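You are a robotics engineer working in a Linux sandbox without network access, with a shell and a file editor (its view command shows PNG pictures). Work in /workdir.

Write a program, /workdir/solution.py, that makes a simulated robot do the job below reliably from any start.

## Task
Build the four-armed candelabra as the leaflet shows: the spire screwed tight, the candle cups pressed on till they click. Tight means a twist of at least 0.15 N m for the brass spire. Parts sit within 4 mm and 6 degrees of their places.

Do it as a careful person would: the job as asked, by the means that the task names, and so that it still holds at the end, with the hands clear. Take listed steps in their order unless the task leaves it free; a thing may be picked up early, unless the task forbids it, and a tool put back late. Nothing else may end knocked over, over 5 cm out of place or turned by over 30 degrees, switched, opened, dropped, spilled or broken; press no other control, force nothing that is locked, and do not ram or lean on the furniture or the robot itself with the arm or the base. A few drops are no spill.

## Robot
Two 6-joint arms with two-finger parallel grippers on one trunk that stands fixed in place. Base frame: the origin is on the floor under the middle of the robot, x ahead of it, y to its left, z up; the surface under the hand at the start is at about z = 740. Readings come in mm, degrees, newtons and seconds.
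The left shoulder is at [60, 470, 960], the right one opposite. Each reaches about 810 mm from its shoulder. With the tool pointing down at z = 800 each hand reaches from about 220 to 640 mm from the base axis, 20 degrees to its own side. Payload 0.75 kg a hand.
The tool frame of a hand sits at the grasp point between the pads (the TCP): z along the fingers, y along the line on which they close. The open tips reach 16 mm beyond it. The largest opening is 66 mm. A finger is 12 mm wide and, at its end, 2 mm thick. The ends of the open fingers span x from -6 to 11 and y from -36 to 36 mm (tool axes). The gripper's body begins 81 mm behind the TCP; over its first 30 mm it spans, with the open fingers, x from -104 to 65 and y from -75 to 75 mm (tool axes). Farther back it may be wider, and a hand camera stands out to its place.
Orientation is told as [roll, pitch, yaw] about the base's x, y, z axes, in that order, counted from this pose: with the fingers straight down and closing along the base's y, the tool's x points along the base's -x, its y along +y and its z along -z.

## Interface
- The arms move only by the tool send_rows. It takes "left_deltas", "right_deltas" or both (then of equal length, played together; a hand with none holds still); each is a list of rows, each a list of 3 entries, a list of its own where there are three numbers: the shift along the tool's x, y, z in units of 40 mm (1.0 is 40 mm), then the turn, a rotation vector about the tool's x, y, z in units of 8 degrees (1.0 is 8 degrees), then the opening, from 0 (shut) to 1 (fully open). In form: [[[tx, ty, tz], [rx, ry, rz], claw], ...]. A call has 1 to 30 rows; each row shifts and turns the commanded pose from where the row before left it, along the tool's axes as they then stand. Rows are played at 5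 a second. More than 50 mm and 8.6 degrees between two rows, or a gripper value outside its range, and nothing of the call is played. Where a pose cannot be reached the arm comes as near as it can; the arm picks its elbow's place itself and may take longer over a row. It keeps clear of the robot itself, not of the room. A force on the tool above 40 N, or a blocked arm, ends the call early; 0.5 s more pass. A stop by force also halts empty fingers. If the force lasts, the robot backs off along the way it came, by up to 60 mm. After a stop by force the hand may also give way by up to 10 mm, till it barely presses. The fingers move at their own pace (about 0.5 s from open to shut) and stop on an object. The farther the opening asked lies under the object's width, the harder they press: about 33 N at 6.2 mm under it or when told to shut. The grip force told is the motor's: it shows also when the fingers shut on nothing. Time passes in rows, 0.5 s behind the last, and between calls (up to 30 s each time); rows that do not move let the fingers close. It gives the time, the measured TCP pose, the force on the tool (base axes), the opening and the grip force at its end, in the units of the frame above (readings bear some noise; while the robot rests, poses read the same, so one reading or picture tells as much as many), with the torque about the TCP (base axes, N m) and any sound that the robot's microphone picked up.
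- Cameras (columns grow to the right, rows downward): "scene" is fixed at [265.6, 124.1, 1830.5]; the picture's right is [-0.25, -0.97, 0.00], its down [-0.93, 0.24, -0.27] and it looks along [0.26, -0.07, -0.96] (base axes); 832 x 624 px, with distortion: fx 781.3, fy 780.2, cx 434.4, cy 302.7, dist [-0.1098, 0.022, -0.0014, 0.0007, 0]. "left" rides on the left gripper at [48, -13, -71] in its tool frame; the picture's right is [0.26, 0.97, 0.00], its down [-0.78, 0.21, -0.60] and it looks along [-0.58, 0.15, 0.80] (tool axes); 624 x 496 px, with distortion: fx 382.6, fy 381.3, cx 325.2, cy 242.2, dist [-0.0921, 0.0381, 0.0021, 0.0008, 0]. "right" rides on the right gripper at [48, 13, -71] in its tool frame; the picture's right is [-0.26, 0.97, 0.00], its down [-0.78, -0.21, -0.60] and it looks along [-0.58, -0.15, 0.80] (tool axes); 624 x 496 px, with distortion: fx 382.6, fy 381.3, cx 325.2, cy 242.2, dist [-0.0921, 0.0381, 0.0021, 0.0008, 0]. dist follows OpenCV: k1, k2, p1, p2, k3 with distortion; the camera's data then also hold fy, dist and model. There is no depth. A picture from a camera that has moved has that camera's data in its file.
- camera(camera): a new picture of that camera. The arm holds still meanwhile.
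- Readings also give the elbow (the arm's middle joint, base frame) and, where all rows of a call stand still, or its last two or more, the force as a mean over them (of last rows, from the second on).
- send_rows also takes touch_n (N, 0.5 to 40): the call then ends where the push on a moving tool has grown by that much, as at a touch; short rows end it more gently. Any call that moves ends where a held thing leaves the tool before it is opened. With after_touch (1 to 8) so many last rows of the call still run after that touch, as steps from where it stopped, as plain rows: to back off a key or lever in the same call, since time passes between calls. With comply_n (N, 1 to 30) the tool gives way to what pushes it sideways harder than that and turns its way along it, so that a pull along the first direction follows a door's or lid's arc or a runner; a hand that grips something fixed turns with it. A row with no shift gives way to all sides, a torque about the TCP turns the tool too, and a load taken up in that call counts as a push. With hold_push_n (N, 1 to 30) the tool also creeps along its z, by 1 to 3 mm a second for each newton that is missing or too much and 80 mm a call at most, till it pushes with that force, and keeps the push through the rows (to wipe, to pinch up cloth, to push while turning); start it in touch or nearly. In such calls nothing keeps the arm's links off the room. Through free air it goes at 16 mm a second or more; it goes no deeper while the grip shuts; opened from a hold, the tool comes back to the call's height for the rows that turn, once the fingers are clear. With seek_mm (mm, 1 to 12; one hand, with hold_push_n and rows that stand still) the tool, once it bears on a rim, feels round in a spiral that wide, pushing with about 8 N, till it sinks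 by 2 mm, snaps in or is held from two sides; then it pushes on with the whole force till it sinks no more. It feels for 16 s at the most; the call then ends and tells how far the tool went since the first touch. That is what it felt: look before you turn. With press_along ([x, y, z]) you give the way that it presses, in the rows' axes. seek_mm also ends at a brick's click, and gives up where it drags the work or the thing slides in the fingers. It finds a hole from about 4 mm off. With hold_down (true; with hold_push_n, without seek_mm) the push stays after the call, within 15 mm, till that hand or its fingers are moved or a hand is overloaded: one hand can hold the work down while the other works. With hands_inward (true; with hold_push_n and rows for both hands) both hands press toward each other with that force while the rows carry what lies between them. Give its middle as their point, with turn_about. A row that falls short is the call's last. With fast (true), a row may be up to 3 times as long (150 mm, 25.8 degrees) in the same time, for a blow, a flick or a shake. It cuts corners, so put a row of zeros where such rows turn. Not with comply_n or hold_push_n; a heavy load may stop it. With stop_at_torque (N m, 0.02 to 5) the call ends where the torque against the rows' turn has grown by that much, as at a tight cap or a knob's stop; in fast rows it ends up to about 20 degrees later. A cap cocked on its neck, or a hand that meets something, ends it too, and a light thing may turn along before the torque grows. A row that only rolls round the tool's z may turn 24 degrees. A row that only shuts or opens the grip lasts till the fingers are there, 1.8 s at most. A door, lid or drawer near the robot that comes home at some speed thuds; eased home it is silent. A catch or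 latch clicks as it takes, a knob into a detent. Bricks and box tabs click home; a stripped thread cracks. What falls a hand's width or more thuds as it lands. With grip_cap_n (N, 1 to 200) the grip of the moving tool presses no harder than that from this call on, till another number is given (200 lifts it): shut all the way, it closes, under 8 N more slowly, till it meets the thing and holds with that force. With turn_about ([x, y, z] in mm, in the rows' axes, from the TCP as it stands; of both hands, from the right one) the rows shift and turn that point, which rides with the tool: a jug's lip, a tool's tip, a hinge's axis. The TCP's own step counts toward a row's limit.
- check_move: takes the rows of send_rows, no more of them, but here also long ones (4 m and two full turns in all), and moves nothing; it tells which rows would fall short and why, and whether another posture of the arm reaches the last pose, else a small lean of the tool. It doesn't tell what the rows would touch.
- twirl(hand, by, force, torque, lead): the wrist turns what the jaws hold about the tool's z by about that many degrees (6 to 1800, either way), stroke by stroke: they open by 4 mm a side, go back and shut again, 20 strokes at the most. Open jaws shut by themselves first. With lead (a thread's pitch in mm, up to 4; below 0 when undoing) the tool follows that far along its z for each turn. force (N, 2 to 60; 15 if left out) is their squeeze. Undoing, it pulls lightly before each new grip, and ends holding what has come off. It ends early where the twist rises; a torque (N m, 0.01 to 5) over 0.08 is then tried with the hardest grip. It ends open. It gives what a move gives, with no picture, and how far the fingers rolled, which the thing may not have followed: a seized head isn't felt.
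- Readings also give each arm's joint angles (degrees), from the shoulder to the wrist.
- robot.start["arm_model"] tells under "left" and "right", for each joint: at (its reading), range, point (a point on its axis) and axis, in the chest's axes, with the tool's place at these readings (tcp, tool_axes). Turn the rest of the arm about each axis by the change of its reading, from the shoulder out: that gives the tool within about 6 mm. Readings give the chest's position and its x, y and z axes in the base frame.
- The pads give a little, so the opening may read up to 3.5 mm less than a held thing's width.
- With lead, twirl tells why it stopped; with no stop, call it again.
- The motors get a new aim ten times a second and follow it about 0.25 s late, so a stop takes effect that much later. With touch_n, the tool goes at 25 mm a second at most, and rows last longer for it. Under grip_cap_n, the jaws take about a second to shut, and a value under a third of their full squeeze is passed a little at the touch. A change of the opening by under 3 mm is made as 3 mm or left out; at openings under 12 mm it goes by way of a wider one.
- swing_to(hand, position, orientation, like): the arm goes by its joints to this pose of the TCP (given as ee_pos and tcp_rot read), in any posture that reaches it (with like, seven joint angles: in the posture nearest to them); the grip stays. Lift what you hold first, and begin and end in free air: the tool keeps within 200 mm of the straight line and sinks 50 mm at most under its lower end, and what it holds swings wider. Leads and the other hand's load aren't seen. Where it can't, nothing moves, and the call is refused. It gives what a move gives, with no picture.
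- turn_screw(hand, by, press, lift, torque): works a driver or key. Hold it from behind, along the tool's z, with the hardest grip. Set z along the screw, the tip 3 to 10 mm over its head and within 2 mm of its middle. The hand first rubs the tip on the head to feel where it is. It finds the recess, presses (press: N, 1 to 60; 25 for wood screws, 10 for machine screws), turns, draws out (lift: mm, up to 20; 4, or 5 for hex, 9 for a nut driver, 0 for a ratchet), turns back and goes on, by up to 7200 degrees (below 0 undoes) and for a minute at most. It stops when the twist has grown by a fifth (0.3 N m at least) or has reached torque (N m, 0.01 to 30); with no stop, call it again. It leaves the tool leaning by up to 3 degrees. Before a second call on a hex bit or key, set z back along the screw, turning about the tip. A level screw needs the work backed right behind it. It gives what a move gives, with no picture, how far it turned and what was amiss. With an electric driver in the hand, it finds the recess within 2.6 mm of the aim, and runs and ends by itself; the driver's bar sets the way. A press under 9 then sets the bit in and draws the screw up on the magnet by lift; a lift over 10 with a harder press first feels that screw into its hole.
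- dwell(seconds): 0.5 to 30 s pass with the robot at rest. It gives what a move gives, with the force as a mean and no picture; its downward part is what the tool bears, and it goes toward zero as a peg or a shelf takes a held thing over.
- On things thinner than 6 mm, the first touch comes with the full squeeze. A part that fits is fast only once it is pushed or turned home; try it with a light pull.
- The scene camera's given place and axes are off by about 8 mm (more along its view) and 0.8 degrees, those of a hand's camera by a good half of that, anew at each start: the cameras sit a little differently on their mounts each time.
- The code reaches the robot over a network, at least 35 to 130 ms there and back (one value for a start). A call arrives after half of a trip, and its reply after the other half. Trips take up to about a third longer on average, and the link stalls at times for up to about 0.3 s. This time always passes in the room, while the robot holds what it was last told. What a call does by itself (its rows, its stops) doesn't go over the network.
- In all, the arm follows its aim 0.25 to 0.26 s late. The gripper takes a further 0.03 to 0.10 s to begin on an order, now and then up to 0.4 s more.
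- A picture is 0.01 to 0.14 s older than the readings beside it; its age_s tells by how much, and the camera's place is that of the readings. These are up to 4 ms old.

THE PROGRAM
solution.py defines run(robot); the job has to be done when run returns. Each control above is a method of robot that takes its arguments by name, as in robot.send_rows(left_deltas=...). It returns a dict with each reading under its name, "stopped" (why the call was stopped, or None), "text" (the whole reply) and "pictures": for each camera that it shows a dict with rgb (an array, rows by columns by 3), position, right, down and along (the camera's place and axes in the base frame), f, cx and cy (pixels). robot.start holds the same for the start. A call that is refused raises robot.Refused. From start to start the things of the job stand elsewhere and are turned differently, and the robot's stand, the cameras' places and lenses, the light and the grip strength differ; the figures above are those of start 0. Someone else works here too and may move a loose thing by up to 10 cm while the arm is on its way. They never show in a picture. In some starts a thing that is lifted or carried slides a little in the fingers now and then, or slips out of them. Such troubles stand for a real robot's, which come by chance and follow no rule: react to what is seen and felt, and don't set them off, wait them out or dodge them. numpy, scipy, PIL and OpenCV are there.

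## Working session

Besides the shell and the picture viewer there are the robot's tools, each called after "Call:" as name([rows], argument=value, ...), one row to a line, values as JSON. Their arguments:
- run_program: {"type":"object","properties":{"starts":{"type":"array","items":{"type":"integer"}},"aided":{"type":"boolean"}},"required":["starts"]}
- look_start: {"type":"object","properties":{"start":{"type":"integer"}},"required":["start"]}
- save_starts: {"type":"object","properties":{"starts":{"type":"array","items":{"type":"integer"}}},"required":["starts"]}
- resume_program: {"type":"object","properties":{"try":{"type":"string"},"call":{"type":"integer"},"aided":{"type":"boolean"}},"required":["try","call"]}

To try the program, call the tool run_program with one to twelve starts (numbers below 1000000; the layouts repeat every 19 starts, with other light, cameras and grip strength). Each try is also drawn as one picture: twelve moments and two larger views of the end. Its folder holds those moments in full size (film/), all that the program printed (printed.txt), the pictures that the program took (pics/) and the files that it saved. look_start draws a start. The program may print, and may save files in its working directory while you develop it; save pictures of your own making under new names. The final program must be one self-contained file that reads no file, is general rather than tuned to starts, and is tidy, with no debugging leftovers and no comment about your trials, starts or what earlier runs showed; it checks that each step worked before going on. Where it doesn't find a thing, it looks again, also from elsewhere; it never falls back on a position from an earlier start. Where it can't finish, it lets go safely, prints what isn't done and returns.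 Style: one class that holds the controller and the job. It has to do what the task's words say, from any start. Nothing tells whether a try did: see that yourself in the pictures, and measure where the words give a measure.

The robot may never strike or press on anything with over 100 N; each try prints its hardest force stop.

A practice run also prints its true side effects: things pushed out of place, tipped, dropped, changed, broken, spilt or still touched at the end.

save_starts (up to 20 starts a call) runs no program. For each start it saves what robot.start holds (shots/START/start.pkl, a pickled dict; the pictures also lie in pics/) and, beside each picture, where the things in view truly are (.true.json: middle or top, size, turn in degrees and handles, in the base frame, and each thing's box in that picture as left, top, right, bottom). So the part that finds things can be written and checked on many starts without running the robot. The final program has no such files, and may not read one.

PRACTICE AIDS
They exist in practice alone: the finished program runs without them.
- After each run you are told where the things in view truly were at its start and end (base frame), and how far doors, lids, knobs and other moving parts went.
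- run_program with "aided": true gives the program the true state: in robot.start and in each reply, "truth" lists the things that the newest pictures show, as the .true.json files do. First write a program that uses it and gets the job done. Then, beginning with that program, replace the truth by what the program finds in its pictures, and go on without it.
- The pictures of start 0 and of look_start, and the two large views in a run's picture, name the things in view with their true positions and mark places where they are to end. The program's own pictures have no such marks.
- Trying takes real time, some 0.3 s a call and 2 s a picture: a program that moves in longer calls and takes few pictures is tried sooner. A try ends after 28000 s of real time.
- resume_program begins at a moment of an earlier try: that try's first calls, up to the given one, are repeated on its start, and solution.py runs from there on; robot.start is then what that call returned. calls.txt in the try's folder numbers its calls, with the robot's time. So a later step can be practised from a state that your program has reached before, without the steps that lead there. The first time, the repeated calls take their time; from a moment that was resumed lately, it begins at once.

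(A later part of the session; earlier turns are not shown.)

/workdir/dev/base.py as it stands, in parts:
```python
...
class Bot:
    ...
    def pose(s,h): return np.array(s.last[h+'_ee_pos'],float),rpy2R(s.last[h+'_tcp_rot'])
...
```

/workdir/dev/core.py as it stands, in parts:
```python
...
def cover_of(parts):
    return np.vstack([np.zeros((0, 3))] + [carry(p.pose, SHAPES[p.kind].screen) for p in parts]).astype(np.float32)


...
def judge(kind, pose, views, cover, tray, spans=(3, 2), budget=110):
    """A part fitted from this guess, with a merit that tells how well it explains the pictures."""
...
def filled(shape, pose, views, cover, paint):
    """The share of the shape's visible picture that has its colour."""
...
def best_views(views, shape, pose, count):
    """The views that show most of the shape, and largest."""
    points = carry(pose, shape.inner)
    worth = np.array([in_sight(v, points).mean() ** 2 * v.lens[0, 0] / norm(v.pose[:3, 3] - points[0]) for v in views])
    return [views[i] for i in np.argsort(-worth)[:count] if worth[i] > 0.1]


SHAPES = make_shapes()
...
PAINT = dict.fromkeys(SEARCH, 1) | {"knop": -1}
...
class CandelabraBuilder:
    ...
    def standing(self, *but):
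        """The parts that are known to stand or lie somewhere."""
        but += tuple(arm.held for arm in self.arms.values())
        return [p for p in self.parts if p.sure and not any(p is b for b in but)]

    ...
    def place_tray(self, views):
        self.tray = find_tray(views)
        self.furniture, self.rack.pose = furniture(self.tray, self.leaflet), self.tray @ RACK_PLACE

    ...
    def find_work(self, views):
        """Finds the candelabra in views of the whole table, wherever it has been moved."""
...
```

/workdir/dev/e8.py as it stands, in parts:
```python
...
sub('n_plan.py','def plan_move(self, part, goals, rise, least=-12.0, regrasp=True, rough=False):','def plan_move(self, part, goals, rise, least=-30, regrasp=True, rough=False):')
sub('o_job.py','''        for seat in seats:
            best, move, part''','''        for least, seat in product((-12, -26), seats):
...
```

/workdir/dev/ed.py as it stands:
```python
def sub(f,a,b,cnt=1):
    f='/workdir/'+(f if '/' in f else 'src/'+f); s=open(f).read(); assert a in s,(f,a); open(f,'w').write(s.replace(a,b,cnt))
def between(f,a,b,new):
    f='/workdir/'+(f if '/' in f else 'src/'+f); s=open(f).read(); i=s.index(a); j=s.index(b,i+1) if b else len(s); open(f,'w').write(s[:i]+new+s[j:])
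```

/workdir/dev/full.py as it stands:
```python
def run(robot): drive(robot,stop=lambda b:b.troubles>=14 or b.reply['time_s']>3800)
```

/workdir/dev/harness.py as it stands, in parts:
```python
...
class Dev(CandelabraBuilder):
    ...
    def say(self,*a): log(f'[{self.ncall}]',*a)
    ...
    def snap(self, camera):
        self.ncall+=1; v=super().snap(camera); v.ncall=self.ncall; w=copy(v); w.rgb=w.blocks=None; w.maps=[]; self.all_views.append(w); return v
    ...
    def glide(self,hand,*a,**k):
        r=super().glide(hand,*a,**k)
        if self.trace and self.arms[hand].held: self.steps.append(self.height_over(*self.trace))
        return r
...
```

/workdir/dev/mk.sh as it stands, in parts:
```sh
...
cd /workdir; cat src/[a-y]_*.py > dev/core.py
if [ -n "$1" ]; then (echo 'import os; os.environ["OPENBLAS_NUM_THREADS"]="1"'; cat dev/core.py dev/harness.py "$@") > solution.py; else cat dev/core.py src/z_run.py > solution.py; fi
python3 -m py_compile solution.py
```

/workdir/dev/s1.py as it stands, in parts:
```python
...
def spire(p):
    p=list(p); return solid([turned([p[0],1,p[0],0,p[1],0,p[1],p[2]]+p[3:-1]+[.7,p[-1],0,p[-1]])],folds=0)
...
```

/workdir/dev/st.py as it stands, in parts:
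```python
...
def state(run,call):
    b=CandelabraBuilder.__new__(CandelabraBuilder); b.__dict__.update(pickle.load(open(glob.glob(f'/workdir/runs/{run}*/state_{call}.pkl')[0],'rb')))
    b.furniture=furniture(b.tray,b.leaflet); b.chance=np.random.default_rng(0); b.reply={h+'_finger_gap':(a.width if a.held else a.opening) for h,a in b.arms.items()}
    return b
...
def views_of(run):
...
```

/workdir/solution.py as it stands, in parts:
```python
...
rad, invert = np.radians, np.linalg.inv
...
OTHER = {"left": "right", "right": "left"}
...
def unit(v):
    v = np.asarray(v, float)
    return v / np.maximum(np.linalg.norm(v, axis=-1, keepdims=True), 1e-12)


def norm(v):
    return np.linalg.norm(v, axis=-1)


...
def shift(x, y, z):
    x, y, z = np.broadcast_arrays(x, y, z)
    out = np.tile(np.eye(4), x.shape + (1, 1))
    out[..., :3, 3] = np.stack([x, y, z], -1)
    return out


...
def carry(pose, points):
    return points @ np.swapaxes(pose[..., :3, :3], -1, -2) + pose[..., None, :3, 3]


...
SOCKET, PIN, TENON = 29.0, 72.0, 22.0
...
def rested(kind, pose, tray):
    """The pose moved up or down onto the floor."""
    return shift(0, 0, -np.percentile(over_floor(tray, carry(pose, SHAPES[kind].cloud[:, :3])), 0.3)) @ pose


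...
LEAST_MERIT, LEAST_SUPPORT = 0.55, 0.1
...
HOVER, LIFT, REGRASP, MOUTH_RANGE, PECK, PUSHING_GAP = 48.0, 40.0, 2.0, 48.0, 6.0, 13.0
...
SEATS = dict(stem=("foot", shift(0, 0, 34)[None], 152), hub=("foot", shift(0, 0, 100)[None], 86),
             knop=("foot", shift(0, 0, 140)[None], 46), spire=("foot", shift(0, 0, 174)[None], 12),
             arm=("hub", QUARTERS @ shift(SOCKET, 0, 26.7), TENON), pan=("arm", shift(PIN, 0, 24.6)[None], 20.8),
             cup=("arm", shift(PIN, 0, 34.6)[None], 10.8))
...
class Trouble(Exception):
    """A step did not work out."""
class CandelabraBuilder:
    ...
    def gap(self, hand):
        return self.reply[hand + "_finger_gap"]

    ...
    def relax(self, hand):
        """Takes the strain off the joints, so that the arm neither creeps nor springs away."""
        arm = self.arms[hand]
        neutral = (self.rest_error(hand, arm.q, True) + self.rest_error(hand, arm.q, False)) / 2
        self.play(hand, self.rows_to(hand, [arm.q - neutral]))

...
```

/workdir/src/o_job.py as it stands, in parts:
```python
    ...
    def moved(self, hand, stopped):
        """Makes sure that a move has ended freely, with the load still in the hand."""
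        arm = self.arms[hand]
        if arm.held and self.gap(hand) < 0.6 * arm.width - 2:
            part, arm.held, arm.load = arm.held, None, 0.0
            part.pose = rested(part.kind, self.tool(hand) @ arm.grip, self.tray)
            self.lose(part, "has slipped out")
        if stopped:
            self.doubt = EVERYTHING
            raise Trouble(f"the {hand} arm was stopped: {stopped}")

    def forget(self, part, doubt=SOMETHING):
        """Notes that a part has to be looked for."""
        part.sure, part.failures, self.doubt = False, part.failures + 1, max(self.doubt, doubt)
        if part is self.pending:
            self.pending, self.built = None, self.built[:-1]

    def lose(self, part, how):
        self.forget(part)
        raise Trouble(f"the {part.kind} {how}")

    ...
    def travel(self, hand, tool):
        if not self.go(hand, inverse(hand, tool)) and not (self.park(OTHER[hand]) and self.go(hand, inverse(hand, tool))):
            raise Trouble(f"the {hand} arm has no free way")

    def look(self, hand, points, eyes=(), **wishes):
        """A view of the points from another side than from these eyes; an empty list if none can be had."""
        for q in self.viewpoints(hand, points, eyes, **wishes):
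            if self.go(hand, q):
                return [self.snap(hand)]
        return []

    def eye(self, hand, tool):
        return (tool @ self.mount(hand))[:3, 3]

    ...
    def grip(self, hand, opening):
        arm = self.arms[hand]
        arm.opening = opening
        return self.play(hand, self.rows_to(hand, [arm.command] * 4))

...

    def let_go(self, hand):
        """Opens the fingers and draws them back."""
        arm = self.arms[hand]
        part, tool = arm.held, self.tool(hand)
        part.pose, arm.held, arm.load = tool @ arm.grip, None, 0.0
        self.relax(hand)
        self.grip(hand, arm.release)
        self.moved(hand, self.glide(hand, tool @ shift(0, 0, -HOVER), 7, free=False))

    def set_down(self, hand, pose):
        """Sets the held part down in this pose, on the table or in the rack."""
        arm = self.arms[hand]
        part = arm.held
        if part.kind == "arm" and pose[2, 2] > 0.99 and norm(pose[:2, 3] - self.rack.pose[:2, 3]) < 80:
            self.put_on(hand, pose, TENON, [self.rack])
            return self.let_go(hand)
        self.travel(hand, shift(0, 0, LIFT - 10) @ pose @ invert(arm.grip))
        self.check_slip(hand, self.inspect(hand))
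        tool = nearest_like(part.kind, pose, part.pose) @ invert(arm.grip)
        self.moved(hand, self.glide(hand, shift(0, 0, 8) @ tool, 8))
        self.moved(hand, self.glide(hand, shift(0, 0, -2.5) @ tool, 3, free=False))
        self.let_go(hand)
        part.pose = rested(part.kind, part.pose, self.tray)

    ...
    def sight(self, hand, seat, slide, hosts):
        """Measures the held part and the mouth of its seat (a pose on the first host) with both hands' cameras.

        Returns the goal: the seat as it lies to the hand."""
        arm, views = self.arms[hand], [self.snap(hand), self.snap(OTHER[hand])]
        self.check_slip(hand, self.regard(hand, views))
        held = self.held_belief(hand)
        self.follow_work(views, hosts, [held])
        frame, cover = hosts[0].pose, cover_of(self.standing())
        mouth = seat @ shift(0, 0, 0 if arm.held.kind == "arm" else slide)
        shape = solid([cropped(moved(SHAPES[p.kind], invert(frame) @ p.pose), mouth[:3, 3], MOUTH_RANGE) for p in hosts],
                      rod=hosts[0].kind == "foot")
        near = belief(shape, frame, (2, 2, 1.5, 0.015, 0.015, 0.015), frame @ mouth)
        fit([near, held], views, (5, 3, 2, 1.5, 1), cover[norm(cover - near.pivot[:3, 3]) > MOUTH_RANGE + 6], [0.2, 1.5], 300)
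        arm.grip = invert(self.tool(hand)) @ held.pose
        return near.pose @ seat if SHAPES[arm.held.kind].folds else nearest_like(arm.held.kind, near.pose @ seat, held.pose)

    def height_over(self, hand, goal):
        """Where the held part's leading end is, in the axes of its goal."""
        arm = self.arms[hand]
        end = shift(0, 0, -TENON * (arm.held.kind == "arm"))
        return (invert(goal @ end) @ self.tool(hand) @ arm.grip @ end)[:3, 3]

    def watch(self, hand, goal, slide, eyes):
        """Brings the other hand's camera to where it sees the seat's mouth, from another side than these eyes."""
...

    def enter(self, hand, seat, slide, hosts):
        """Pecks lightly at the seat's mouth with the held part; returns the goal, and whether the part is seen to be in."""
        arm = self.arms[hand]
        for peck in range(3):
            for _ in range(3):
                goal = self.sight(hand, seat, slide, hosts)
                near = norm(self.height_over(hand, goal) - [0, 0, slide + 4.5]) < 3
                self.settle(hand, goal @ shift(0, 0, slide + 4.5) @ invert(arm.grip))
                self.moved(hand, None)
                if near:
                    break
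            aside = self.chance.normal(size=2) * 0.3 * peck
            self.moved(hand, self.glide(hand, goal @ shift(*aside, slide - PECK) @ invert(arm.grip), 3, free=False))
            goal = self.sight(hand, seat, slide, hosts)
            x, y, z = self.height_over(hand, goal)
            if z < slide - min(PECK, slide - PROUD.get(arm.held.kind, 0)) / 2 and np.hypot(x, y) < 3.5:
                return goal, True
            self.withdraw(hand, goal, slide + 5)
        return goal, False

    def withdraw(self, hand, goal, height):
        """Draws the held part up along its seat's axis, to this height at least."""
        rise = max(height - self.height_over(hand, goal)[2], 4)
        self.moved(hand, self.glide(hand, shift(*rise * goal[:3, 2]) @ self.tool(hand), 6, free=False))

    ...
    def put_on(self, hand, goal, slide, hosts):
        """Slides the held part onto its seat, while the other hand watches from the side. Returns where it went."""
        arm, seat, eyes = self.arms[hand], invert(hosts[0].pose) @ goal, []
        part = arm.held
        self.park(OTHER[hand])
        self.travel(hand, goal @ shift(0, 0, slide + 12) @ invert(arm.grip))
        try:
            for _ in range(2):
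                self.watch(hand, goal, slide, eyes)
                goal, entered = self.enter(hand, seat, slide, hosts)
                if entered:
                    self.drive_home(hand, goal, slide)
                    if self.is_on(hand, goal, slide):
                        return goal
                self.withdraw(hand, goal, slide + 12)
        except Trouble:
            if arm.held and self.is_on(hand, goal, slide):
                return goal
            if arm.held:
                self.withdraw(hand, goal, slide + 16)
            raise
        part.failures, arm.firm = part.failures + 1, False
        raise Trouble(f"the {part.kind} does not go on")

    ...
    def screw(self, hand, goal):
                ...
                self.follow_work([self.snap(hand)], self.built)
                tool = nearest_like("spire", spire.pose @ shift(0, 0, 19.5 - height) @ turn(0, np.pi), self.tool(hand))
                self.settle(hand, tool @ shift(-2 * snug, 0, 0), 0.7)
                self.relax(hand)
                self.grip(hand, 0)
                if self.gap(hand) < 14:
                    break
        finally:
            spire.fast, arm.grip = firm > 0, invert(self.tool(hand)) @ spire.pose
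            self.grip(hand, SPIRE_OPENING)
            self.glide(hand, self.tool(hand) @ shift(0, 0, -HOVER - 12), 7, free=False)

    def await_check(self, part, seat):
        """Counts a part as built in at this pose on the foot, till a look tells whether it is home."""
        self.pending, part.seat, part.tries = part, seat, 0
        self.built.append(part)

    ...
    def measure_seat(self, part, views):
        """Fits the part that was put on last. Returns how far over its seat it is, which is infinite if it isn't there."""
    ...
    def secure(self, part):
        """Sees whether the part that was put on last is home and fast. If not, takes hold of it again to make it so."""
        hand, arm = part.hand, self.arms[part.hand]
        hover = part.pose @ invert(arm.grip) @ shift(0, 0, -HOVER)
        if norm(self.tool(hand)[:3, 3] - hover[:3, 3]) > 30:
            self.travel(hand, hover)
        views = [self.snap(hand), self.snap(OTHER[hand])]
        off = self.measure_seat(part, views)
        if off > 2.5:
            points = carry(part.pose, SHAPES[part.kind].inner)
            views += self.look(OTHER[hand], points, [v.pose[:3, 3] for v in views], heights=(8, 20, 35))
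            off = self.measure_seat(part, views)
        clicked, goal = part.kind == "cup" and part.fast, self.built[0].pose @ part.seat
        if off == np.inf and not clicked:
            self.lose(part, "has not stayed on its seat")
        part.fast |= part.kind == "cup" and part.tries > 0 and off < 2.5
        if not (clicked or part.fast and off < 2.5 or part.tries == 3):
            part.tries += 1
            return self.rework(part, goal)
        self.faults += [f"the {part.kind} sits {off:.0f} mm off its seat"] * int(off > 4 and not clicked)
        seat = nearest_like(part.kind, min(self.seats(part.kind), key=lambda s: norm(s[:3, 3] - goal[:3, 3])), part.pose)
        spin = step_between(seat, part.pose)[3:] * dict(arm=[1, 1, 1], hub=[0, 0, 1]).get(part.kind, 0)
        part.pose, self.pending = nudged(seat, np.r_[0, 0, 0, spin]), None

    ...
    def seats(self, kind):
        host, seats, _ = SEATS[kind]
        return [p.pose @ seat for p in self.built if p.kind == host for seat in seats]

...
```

```bash
cd /workdir && grep -n "STOCK\|search \|TROUBLE" runs/036_start64/log.txt | cut -c1-150 | head -30; ls runs/036_start60/state_* | sed 's/.*_//' | sort -n | tr '\n' ' '; echo; ls runs/036_start68/state_* | sed 's/.*_//' | sort -n | tr '\n' ' '; echo; ls runs/036_start64/state_* | sed 's/.*_//' | sort -n | tr '\n' ' '; ls runs/035_start46 | head
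```

```text
2:[45] search 19 (0.7,) 27s foot[ 506 -106  748] knop[539  79 750] cup[ 711 -364  745] arm[593 283 761] arm[513  32 757] pan[ 535 -332  756] pan[ 535 
261:[635] TROUBLE the pan has slipped out | advance deliver install put_on drive_home slide_on slide_on moved lose
262:[635] STOCK 1
264:[653] search 7 (0.75,) 3s pan[331 135 748] missing {}
289:[693] TROUBLE the pan has not stayed on its seat | advance secure lose
290:[693] STOCK 1
291:[710] search 7 (0.75,) 3s pan[327 106 741] missing {}
353:[794] TROUBLE the pan has not stayed on its seat | advance secure lose
354:[794] STOCK 1
355:[812] search 7 (0.75,) 3s pan[333 104 740] missing {}
379:[848] TROUBLE the pan has not stayed on its seat | advance secure lose
380:[848] STOCK 1
381:[866] search 7 (0.75,) 3s pan[330  98 738] missing {}
405:[903] TROUBLE the pan has not stayed on its seat | advance secure lose
406:[903] STOCK 1
407:[920] search 7 (0.75,) 10s missing {'pan': 1}
408:[954] search 15 (0.7,) 13s missing {'pan': np.int64(2)}
409:[971] search 22 (0.62,) 18s pan[331 117 747] missing {'pan': np.int64(1)}
410:[987] search 29 (0.55,) 10s pan[330  97 738] missing {}
435:[1023] TROUBLE the pan has not stayed on its seat | advance secure lose
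436:[1023] STOCK 1
437:[1041] search 7 (0.75,) 10s missing {'pan': np.int64(1)}
438:[1075] search 15 (0.7,) 13s missing {'pan': np.int64(2)}
439:[1091] search 22 (0.62,) 17s missing {'pan': np.int64(2)}
440:[1108] search 29 (0.55,) 19s pan[330  99 738] pan[328 120 746] missing {}
467:[1145] TROUBLE the pan has not stayed on its seat | advance secure lose
468:[1145] STOCK 1
469:[1163] search 7 (0.75,) 9s missing {'pan': np.int64(1)}
470:[1196] search 15 (0.7,) 14s pan[330 110 747] pan[330 100 737] missing {}
495:[1235] TROUBLE the pan has not stayed on its seat | advance secure lose
45.pkl 55.pkl 59.pkl 66.pkl 89.pkl 101.pkl 123.pkl 125.pkl 137.pkl 158.pkl 160.pkl 172.pkl 192.pkl 194.pkl 208.pkl 215.pkl 228.pkl 363.pkl 368.pkl 374.pkl 393.pkl 403.pkl 432.pkl 434.pkl 445.pkl 463.pkl 465.pkl 477.pkl 511.pkl 524.pkl 555.pkl 557.pkl 569.pkl 586.pkl 601.pkl 621.pkl 623.pkl 634.pkl 664.pkl 666.pkl 677.pkl 697.pkl 699.pkl 710.pkl 729.pkl 731.pkl 742.pkl 760.pkl 762.pkl 774.pkl 792.pkl 794.pkl 806.pkl 826.pkl 828.pkl 840.pkl 847.pkl 859.pkl 879.pkl 881.pkl 897.pkl 932.pkl 941.pkl 948.pkl 960.pkl 979.pkl 981.pkl 982.pkl 984.pkl 
45.pkl 54.pkl 73.pkl 93.pkl 105.pkl 112.pkl 124.pkl 148.pkl 150.pkl 161.pkl 190.pkl 192.pkl 204.pkl 224.pkl 226.pkl 238.pkl 245.pkl 262.pkl 269.pkl 296.pkl 303.pkl 338.pkl 359.pkl 363.pkl 370.pkl 405.pkl 426.pkl 431.pkl 438.pkl 474.pkl 484.pkl 536.pkl 546.pkl 598.pkl 607.pkl 614.pkl 628.pkl 636.pkl 650.pkl 805.pkl 810.pkl 822.pkl 839.pkl 841.pkl 852.pkl 885.pkl 887.pkl 898.pkl 917.pkl 919.pkl 930.pkl 950.pkl 964.pkl 972.pkl 998.pkl 1000.pkl 1012.pkl 1030.pkl 1032.pkl 1044.pkl 1063.pkl 1065.pkl 1076.pkl 1101.pkl 1103.pkl 1115.pkl 1137.pkl 1139.pkl 1150.pkl 1169.pkl 1171.pkl 1182.pkl 1202.pkl 1204.pkl 1215.pkl 1234.pkl 1236.pkl 1252.pkl 1288.pkl 1297.pkl 1315.pkl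 1317.pkl 1318.pkl 1320.pkl 
45.pkl 63.pkl 75.pkl 100.pkl 102.pkl 114.pkl 132.pkl 134.pkl 146.pkl 168.pkl 170.pkl 182.pkl 189.pkl 203.pkl 352.pkl 357.pkl 371.pkl 396.pkl 410.pkl 431.pkl 433.pkl 446.pkl 468.pkl 470.pkl 482.pkl 504.pkl 506.pkl 518.pkl 526.pkl 539.pkl 559.pkl 576.pkl 600.pkl 602.pkl 616.pkl 635.pkl 653.pkl 665.pkl 689.pkl 693.pkl 710.pkl 722.pkl 789.pkl 794.pkl 812.pkl 823.pkl 843.pkl 848.pkl 866.pkl 876.pkl 898.pkl 903.pkl 987.pkl 999.pkl 1019.pkl 1023.pkl 1108.pkl 1117.pkl 1140.pkl 1145.pkl 1196.pkl 1210.pkl 1230.pkl 1235.pkl 1237.pkl 1238.pkl calls.txt
fig
film
film.png
log.pkl
log.txt
pics
printed.txt
solution.py
state_100.pkl
```

```bash
cd /workdir/dev && cat > x64.py <<'E'
from st import *
for run,st,a,c in (('036_start64',903,921,954),('036_start64',1023,1042,1075),('036_start64',1145,1164,1196),('036_start60',897,898,932),('036_start68',1252,1253,1288),('035_start46',477,478,512)):
    get,ns=views_of(run); b=state(run,st); views=[get(n) for n in ns if a<=n<=c]
    b.place_tray(views); b.find_work(views)
    out=[]
    for p in b.built:
        sh=SHAPES[p.kind]; cover=cover_of([q for q in b.standing(p)]); vs=best_views(views,sh,p.pose,6)
        s=judge(p.kind,p.pose,views,cover,b.tray,(3,2))
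        out.append(f'{p.kind} {s.merit:.2f}/{filled(sh,p.pose,vs,cover,PAINT[p.kind]):.2f}')
    print(run,st,len(views),*out,sep=' | ')
E
python x64.py
```

```text
036_start64 | 903 | 15 | foot 1.13/0.95 | stem 0.53/1.00 | hub 0.44/0.97 | knop 0.62/0.96 | spire 0.66/0.98 | arm 0.62/0.96 | arm 0.73/1.00 | arm 0.68/0.97 | arm 0.13/0.76
036_start64 | 1023 | 15 | foot 1.11/0.93 | stem 0.55/1.00 | hub 0.48/0.97 | knop 0.60/0.95 | spire 0.67/0.98 | arm 0.68/0.98 | arm 0.74/0.99 | arm 0.67/0.98 | arm 0.16/0.76
036_start64 | 1145 | 15 | foot 1.09/0.94 | stem 0.55/0.99 | hub 0.44/0.97 | knop 0.60/0.95 | spire 0.65/0.98 | arm 0.64/0.98 | arm 0.73/0.99 | arm 0.67/0.97 | arm 0.17/0.76
036_start60 | 897 | 15 | foot 1.04/0.94 | stem 0.47/0.99 | hub 0.47/0.97 | knop 0.59/0.96 | spire 0.37/0.98 | arm 0.30/0.96 | arm 0.64/0.99 | arm 0.42/0.98 | arm 0.43/0.95 | pan 0.74/0.98 | pan 0.81/0.98 | pan 0.45/0.98 | pan 0.61/0.99 | cup 0.82/0.99 | cup 0.84/1.00 | cup 0.41/0.99
036_start68 | 1252 | 15 | foot 0.83/0.94 | stem 0.37/0.99 | hub 0.28/0.97 | knop 0.57/0.90 | spire 0.55/0.98 | arm 0.21/0.97 | arm 0.56/0.99 | arm 0.47/0.98 | arm 0.13/0.82 | pan 0.48/0.98 | pan 0.62/0.97 | pan 0.00/0.00 | pan 0.58/0.93 | cup 0.67/0.96 | cup 0.70/1.00 | cup 0.00/0.00
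035_start46 | 477 | 15 | foot 1.18/0.95 | stem 0.45/0.99 | hub 0.42/0.98 | knop 0.52/0.96 | spire 0.45/0.99 | arm 0.58/0.99 | arm 0.55/1.00 | arm 0.70/0.98
```

```bash
cd /workdir && grep -H -A7 "RETAKE\|FOUND ON" runs/03[3-6]_*/log.txt | cut -c1-220 | head -70; cat dev/ed.py
```

```text
runs/033_start29/log.txt:[622] RETAKE arm
runs/033_start29/log.txt-[627]   slide 22.0 [-0.7  0.5  8.4] [-0.1  1.2  1.6]
runs/033_start29/log.txt-[629]   held arm gap 15.0 moved 2.2 sup 0.33/173 max 0.34  [0.2 0.1 1.5][ 0.9 -1.7  1. ]
runs/033_start29/log.txt-[629]   HOME [-0.3  2.5  0.4]
runs/033_start29/log.txt-[629]   let go gap 15.0
runs/033_start29/log.txt-[634]   work sup 0.27 0.28 n 408  [-0.1  0.4  0. ][-0.1  0.  -0.1] slack [-1.1  0.3 -0.2]
runs/033_start29/log.txt-[634]   SEATED arm 0.5 sup 0.33/357 fill 0.99 [-0.6 -0.6 -0.5][-0.2 -1.5 -0.8]
runs/033_start29/log.txt-[634] take arm [456. 332. 747.] left tilt 23 18 w 13.4 score -7.1 rest t=1979
--
runs/035_start55/log.txt:[415] RETAKE spire left 1 [ 0.  0. 10.]
runs/035_start55/log.txt-[419]   slide 12 [ 0.6 -0.9  1.4] [ 0.3 -0.8  1.5]
runs/035_start55/log.txt-[420]    STOP send_rows stopped in row 2 (left hand): the torque grew by the amount asked; the commanded pose is now the measured one
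runs/035_start55/log.txt-[425]   work sup 0.24 0.24 n 345  [ 0.2 -0.3 -0.8][-0.1  0.   0. ] slack
runs/035_start55/log.txt-[438]   work sup 0.25 0.25 n 337  [-0.  -0.2 -0.2][-0.1  0.  -0. ] slack
runs/035_start55/log.txt-[451]   work sup 0.24 0.24 n 337  [ 0.3 -0.6 -0. ][-0.1  0.  -0.5] slack
runs/035_start55/log.txt-[464]   twists -0.11 0.33 0.33 0.27 0.23 -0.09 0.29 0.24 0.3 0.37 -0.12 0.27 0.35 0.4 0.4
runs/035_start55/log.txt-[466]   work sup 0.30 0.30 n 243  [-0.2 -0.1 -0.3][-0.1  0.  -0.2] slack [0. 0. 0.]
--
runs/035_start55/log.txt:[1081] RETAKE cup left 72 [ 5. -1. 26.]
runs/035_start55/log.txt-[1085]   slide 10.8 [ 0.2 -0.4  5.7] [-0.1  0.1  6.1]
runs/035_start55/log.txt-[1086]    push 7 [ 0.1  0.5 -1.1] [-0.13, 1.27, 12.61] 23.8
runs/035_start55/log.txt-[1087]    SOUND snap
runs/035_start55/log.txt-[1087]    push 10 [-0.3  0.5 -5. ] [1.35, 0.76, 12.86] 23.8
runs/035_start55/log.txt-[1088]   let go gap 23.8
runs/035_start55/log.txt-[1093]   work sup 0.22 0.23 n 194  [ 0.8 -2.2 -0.1][ 0.   0.  -0.4] slack [0. 0. 0.]
runs/035_start55/log.txt-[1093]   SEATED cup 0.0 sup 0.38/188 fill 0.97 [-0.   0.4  0. ][ 0.7  0.3 -0. ]
--
runs/036_start62/log.txt:[963] RETAKE cup left 73 [ 5.  1. 26.]
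runs/036_start62/log.txt-[967]   slide 10.8 [-0.1 -0.5  3.8] [-0.2 -0.6  4. ]
runs/036_start62/log.txt-[968]    push 7 [ 0.4 -0.1 -1.6] [-0.38, 2.11, 11.48] 24.7
runs/036_start62/log.txt-[969]    SOUND snap
runs/036_start62/log.txt-[969]    push 10 [ 0.4  0.1 -6. ] [3.27, -2.0, 11.11] 24.7
runs/036_start62/log.txt-[970]   let go gap 24.7
runs/036_start62/log.txt-[975]   work sup 0.24 0.24 n 234  [-0.2 -1.3  0. ][-0.1  0.  -0. ] slack [0. 0. 0.]
runs/036_start62/log.txt-[975]   SEATED cup 0.1 sup 0.38/190 fill 0.98 [ 0.3  0.2 -0.1][ 0.2  1.7 -0.1]
--
runs/036_start71/log.txt:[900] RETAKE cup left 64 [ 5.  1. 26.]
runs/036_start71/log.txt-[904]   slide 10.8 [ 2.8 -1.   1.4] [1.4 0.6 1.7]
runs/036_start71/log.txt-[905]    SOUND snap
runs/036_start71/log.txt-[905]    push 7 [ 0.5  1.9 -5.5] [1.32, -0.08, 8.31] 25.2
runs/036_start71/log.txt-[906]   let go gap 25.2
runs/036_start71/log.txt-[911]   work sup 0.24 0.24 n 225  [ 1.5 -1.2 -0.3][ 0.  -0.  -0.7] slack [0. 0. 0.]
runs/036_start71/log.txt-[911]   SEATED cup 0.0 sup 0.28/189 fill 0.95 [-0.7  0.4  0. ][ 0.5  2.  -0.1]
runs/036_start71/log.txt-[911] take cup [507. -77. 757.] right tilt 13 at [-9. -2. 32.] w 28.7 score 0.4 seat t=2840
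--
runs/036_start72/log.txt:[389] RETAKE spire left 0 [-0. -0. 10.]
runs/036_start72/log.txt-[394]   slide 12 [0.8 0.4 2.8] [0.7 0.2 2.9]
runs/036_start72/log.txt-[395]    STOP send_rows stopped in row 3 (left hand): the torque grew by the amount asked; the commanded pose is now the measured one
runs/036_start72/log.txt-[400]   work sup 0.29 0.30 n 340  [ 0.9 -0.3  0.5][-0.1 -0.   0.3] slack
runs/036_start72/log.txt-[413]   work sup 0.30 0.29 n 335  [-0.9 -1.4 -0.1][-0.1 -0.  -1.6] slack
runs/036_start72/log.txt-[426]   work sup 0.29 0.29 n 325  [-0.1  0.   0.4][-0.1 -0.  -0.3] slack
runs/036_start72/log.txt-[440]   work sup 0.30 0.30 n 336  [ 0.2 -0.1 -0.1][-0.1 -0.  -0. ] slack
runs/036_start72/log.txt-[453]   twists -0.12 0.31 0.35 0.38 0.36 -0.14 0.39 0.36 0.28 0.27 -0.11 0.31 0.27 0.18 0.22 -0.09 0.29 0.35 0.31 0.33
def sub(f,a,b,cnt=1):
    f='/workdir/'+(f if '/' in f else 'src/'+f); s=open(f).read(); assert a in s,(f,a); open(f,'w').write(s.replace(a,b,cnt))
def between(f,a,b,new):
    f='/workdir/'+(f if '/' in f else 'src/'+f); s=open(f).read(); i=s.index(a); j=s.index(b,i+1) if b else len(s); open(f,'w').write(s[:i]+new+s[j:])
```

```bash
cd /workdir/dev && cat > e40.py <<'E'
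from ed import *
f='o_job.py'
sub(f,'''            part, arm.held, arm.load = arm.held, None, 0.0
            part.pose = rested(part.kind, self.tool(hand) @ arm.grip, self.tray)
            self.lose(part, "has slipped out")
''','''            part, arm.held, arm.load = arm.held, None, 0.0
            part.pose = rested(part.kind, self.tool(hand) @ arm.grip, self.tray)
            self.forget(part)
            if self.gap(hand) > 2:
                self.back_off(hand)
            raise Trouble(f"the {part.kind} has slipped out")
''')
sub(f,'''        """Notes that a part has to be looked for."""
        part.sure, part.failures, self.doubt = False, part.failures + 1, max(self.doubt, doubt)
        if part is self.pending:
            self.pending, self.built = None, self.built[:-1]
''','''        """Notes that a part has to be looked for, and with it whatever sat on it."""
        part.sure, part.failures, self.doubt = False, part.failures + 1, max(self.doubt, doubt)
        if part is self.pending:
            self.pending, self.built = None, self.built[:-1]
            for rider in self.built[1:]:
                rider.sure = any(norm(seat[:2, 3] - rider.pose[:2, 3]) < 15 for seat in self.seats(rider.kind))
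            self.built = [p for p in self.built if p.sure]
''')
between(f,'    def let_go(self, hand):','    def set_down(','''    def back_off(self, hand):
        """Opens the fingers and draws them back."""
        tool = self.tool(hand)
        self.relax(hand)
        self.grip(hand, self.arms[hand].release)
        self.moved(hand, self.glide(hand, tool @ shift(0, 0, -HOVER), 7, free=False))

    def let_go(self, hand):
        arm = self.arms[hand]
        arm.held.pose, arm.held, arm.load = self.tool(hand) @ arm.grip, None, 0.0
        self.back_off(hand)

''')
sub(f,'''        arm.grip = invert(self.tool(hand)) @ held.pose
        return near.pose''','''        arm.grip = invert(self.tool(hand)) @ held.pose
        if SEATS[arm.held.kind][0] == "arm" and near.support < 1.25 * LEAST_SUPPORT and near.count > 40:
            self.doubt_scroll_arm(near.pivot[:3, 3])
        return near.pose''')
sub(f,'''    def height_over(self''','''    def doubt_scroll_arm(self, pin):
        """Has the scroll arm whose pin should be at this place checked again, as if it had just been put on."""
        part = min((p for p in self.built if p.kind == "arm"), key=lambda p: norm((p.pose @ shift(PIN, 0, 0))[:3, 3] - pin))
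        self.built = [p for p in self.built if p is not part]
        self.await_check(part, part.seat)
        raise Trouble("the pin of a scroll arm is not seen")

    def height_over(self''')
sub(f,'''    def enter(self''','''    def cross_sight(self, hand, seat, slide, hosts, eyes):
        """Sights the seat from a second side too, as one eye misjudges distance. Returns the seat, mended for that eye."""
        goal = self.sight(hand, seat, slide, hosts)
        self.watch(hand, goal, slide, eyes)
        first = goal[:3, :3] @ self.height_over(hand, goal)
        goal = self.sight(hand, seat, slide, hosts)
        rays, second = unit(np.array(eyes[-2:]) - goal[:3, 3]), goal[:3, :3] @ self.height_over(hand, goal)
        depths = np.linalg.solve(rays @ rays.T + 0.04 * np.eye(2), rays @ (first - second))
        return invert(hosts[0].pose) @ shift(*-depths[1] * rays[1]) @ hosts[0].pose @ seat

    def enter(self''')
sub(f,'''                break
        self.relax(hand)

    def is_on''','''                break
        self.relax(hand)
        self.moved(hand, None)

    def is_on''')
sub(f,'''            for _ in range(2):
                self.watch(hand, goal, slide, eyes)
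                goal, entered = self.enter(hand, seat, slide, hosts)
''','''            for attempt in range(2):
                self.watch(hand, goal, slide, eyes)
                tricky = attempt or part.failures or part.kind == "arm"
                aim = self.cross_sight(hand, seat, slide, hosts, eyes) if tricky else seat
                goal, entered = self.enter(hand, aim, slide, hosts)
''')
sub(f,'''            if arm.held:
                self.withdraw(hand, goal, slide + 16)
''','''            if arm.held:
                part.failures += 1
                self.withdraw(hand, goal, slide + 16)
''')
sub(f,'''        hand, arm = part.hand, self.arms[part.hand]
        hover = part.pose @ invert(arm.grip) @ shift(0, 0, -HOVER)
        if norm(self.tool(hand)[:3, 3] - hover[:3, 3]) > 30:
            self.travel(hand, hover)
        views = [self.snap(hand), self.snap(OTHER[hand])]
        off = self.measure_seat(part, views)
        if off > 2.5:
            points = carry(part.pose, SHAPES[part.kind].inner)
''','''        hand, points = part.hand, carry(part.pose, SHAPES[part.kind].inner)
        away = norm(points - self.tool(hand)[:3, 3]).min() > 2 * HOVER
        views = (away and self.look(hand, points) or [self.snap(hand)]) + [self.snap(OTHER[hand])]
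        off = self.measure_seat(part, views)
        if off > 2.5:
''')
sub(f,'''            spire.fast, arm.grip = firm > 0, invert(self.tool(hand)) @ spire.pose
''','''            spire.fast = firm > 0
''')
sub('dev/harness.py','''    def withdraw(self''','''    def cross_sight(self,h,seat,slide,hosts,eyes):
        r=super().cross_sight(h,seat,slide,hosts,eyes); c=(hosts[0].pose@seat)[:3,3]; a,b=unit(np.array(eyes[-2:])-c)
        self.say('  CROSS',(invert(seat)@r)[:3,3],f'angle {np.degrees(np.arccos(np.clip(a@b,-1,1))):.0f} dist',norm(np.array(eyes[-2:])-c)); return r
    def withdraw(self''')
E
python e40.py && cd .. && bash dev/mk.sh dev/full.py && python -c "import ast;ast.parse(open('solution.py').read())"; cat dev/r1.py; cat dev/pk.py
```

```text
def run(robot):
    call={24:('032_start24',258),30:('032_start30',263)}[START]
    drive(robot,prepare=lambda b:b.restore(*call),stop=lambda b:b.troubles>=5 or len(b.built)>=6 and not b.pending)
import sys,glob,re,collections
S=collections.defaultdict(list)
for pat in sys.argv[1:]:
  for f in sorted(glob.glob(f'/workdir/runs/{pat}*/log.txt')):
    run=f.split('/')[-2]; cur=None; rack=False
    for l in open(f):
        n=l.split(']')[0][1:]
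        if ' take ' in l: rack=False
        if 'set down' in l and 'lean 0' in l: rack=True
        m=re.search(r'held (\w+) gap',l)
        if m: kind=m.group(1)
        if 'sight seat' in l:
            if cur is None: cur=dict(kind=kind+('_rack' if rack and kind=='arm' else ''),w=0,n=n,run=run,sup=[],s=0)
            cur['s']+=1; cur['sup'].append(float(re.search(r'seat ([\d.]+)',l).group(1)))
        if cur and 'WITHDRAW' in l: cur['w']+=1
        if cur and ('  ENTERED' in l or 'TROUBLE' in l):
            cur['ok']='ENTERED' in l; S[cur['kind']].append(cur); cur=None
for k,v in S.items():
    print(k,len(v),'first',sum(c['ok'] and not c['w'] for c in v),'later',sum(c['ok'] and c['w']>0 for c in v),'fail',sum(not c['ok'] for c in v),'sights %.1f'%(sum(c['s'] for c in v)/len(v)),'minsup',sorted(min(c['sup']) for c in v)[:14])
    print('    ',*[f"{c['run'][9:]}:{c['n']}({c['w']}{'' if c['ok'] else '!'})" for c in v if c['w'] or not c['ok']])
```

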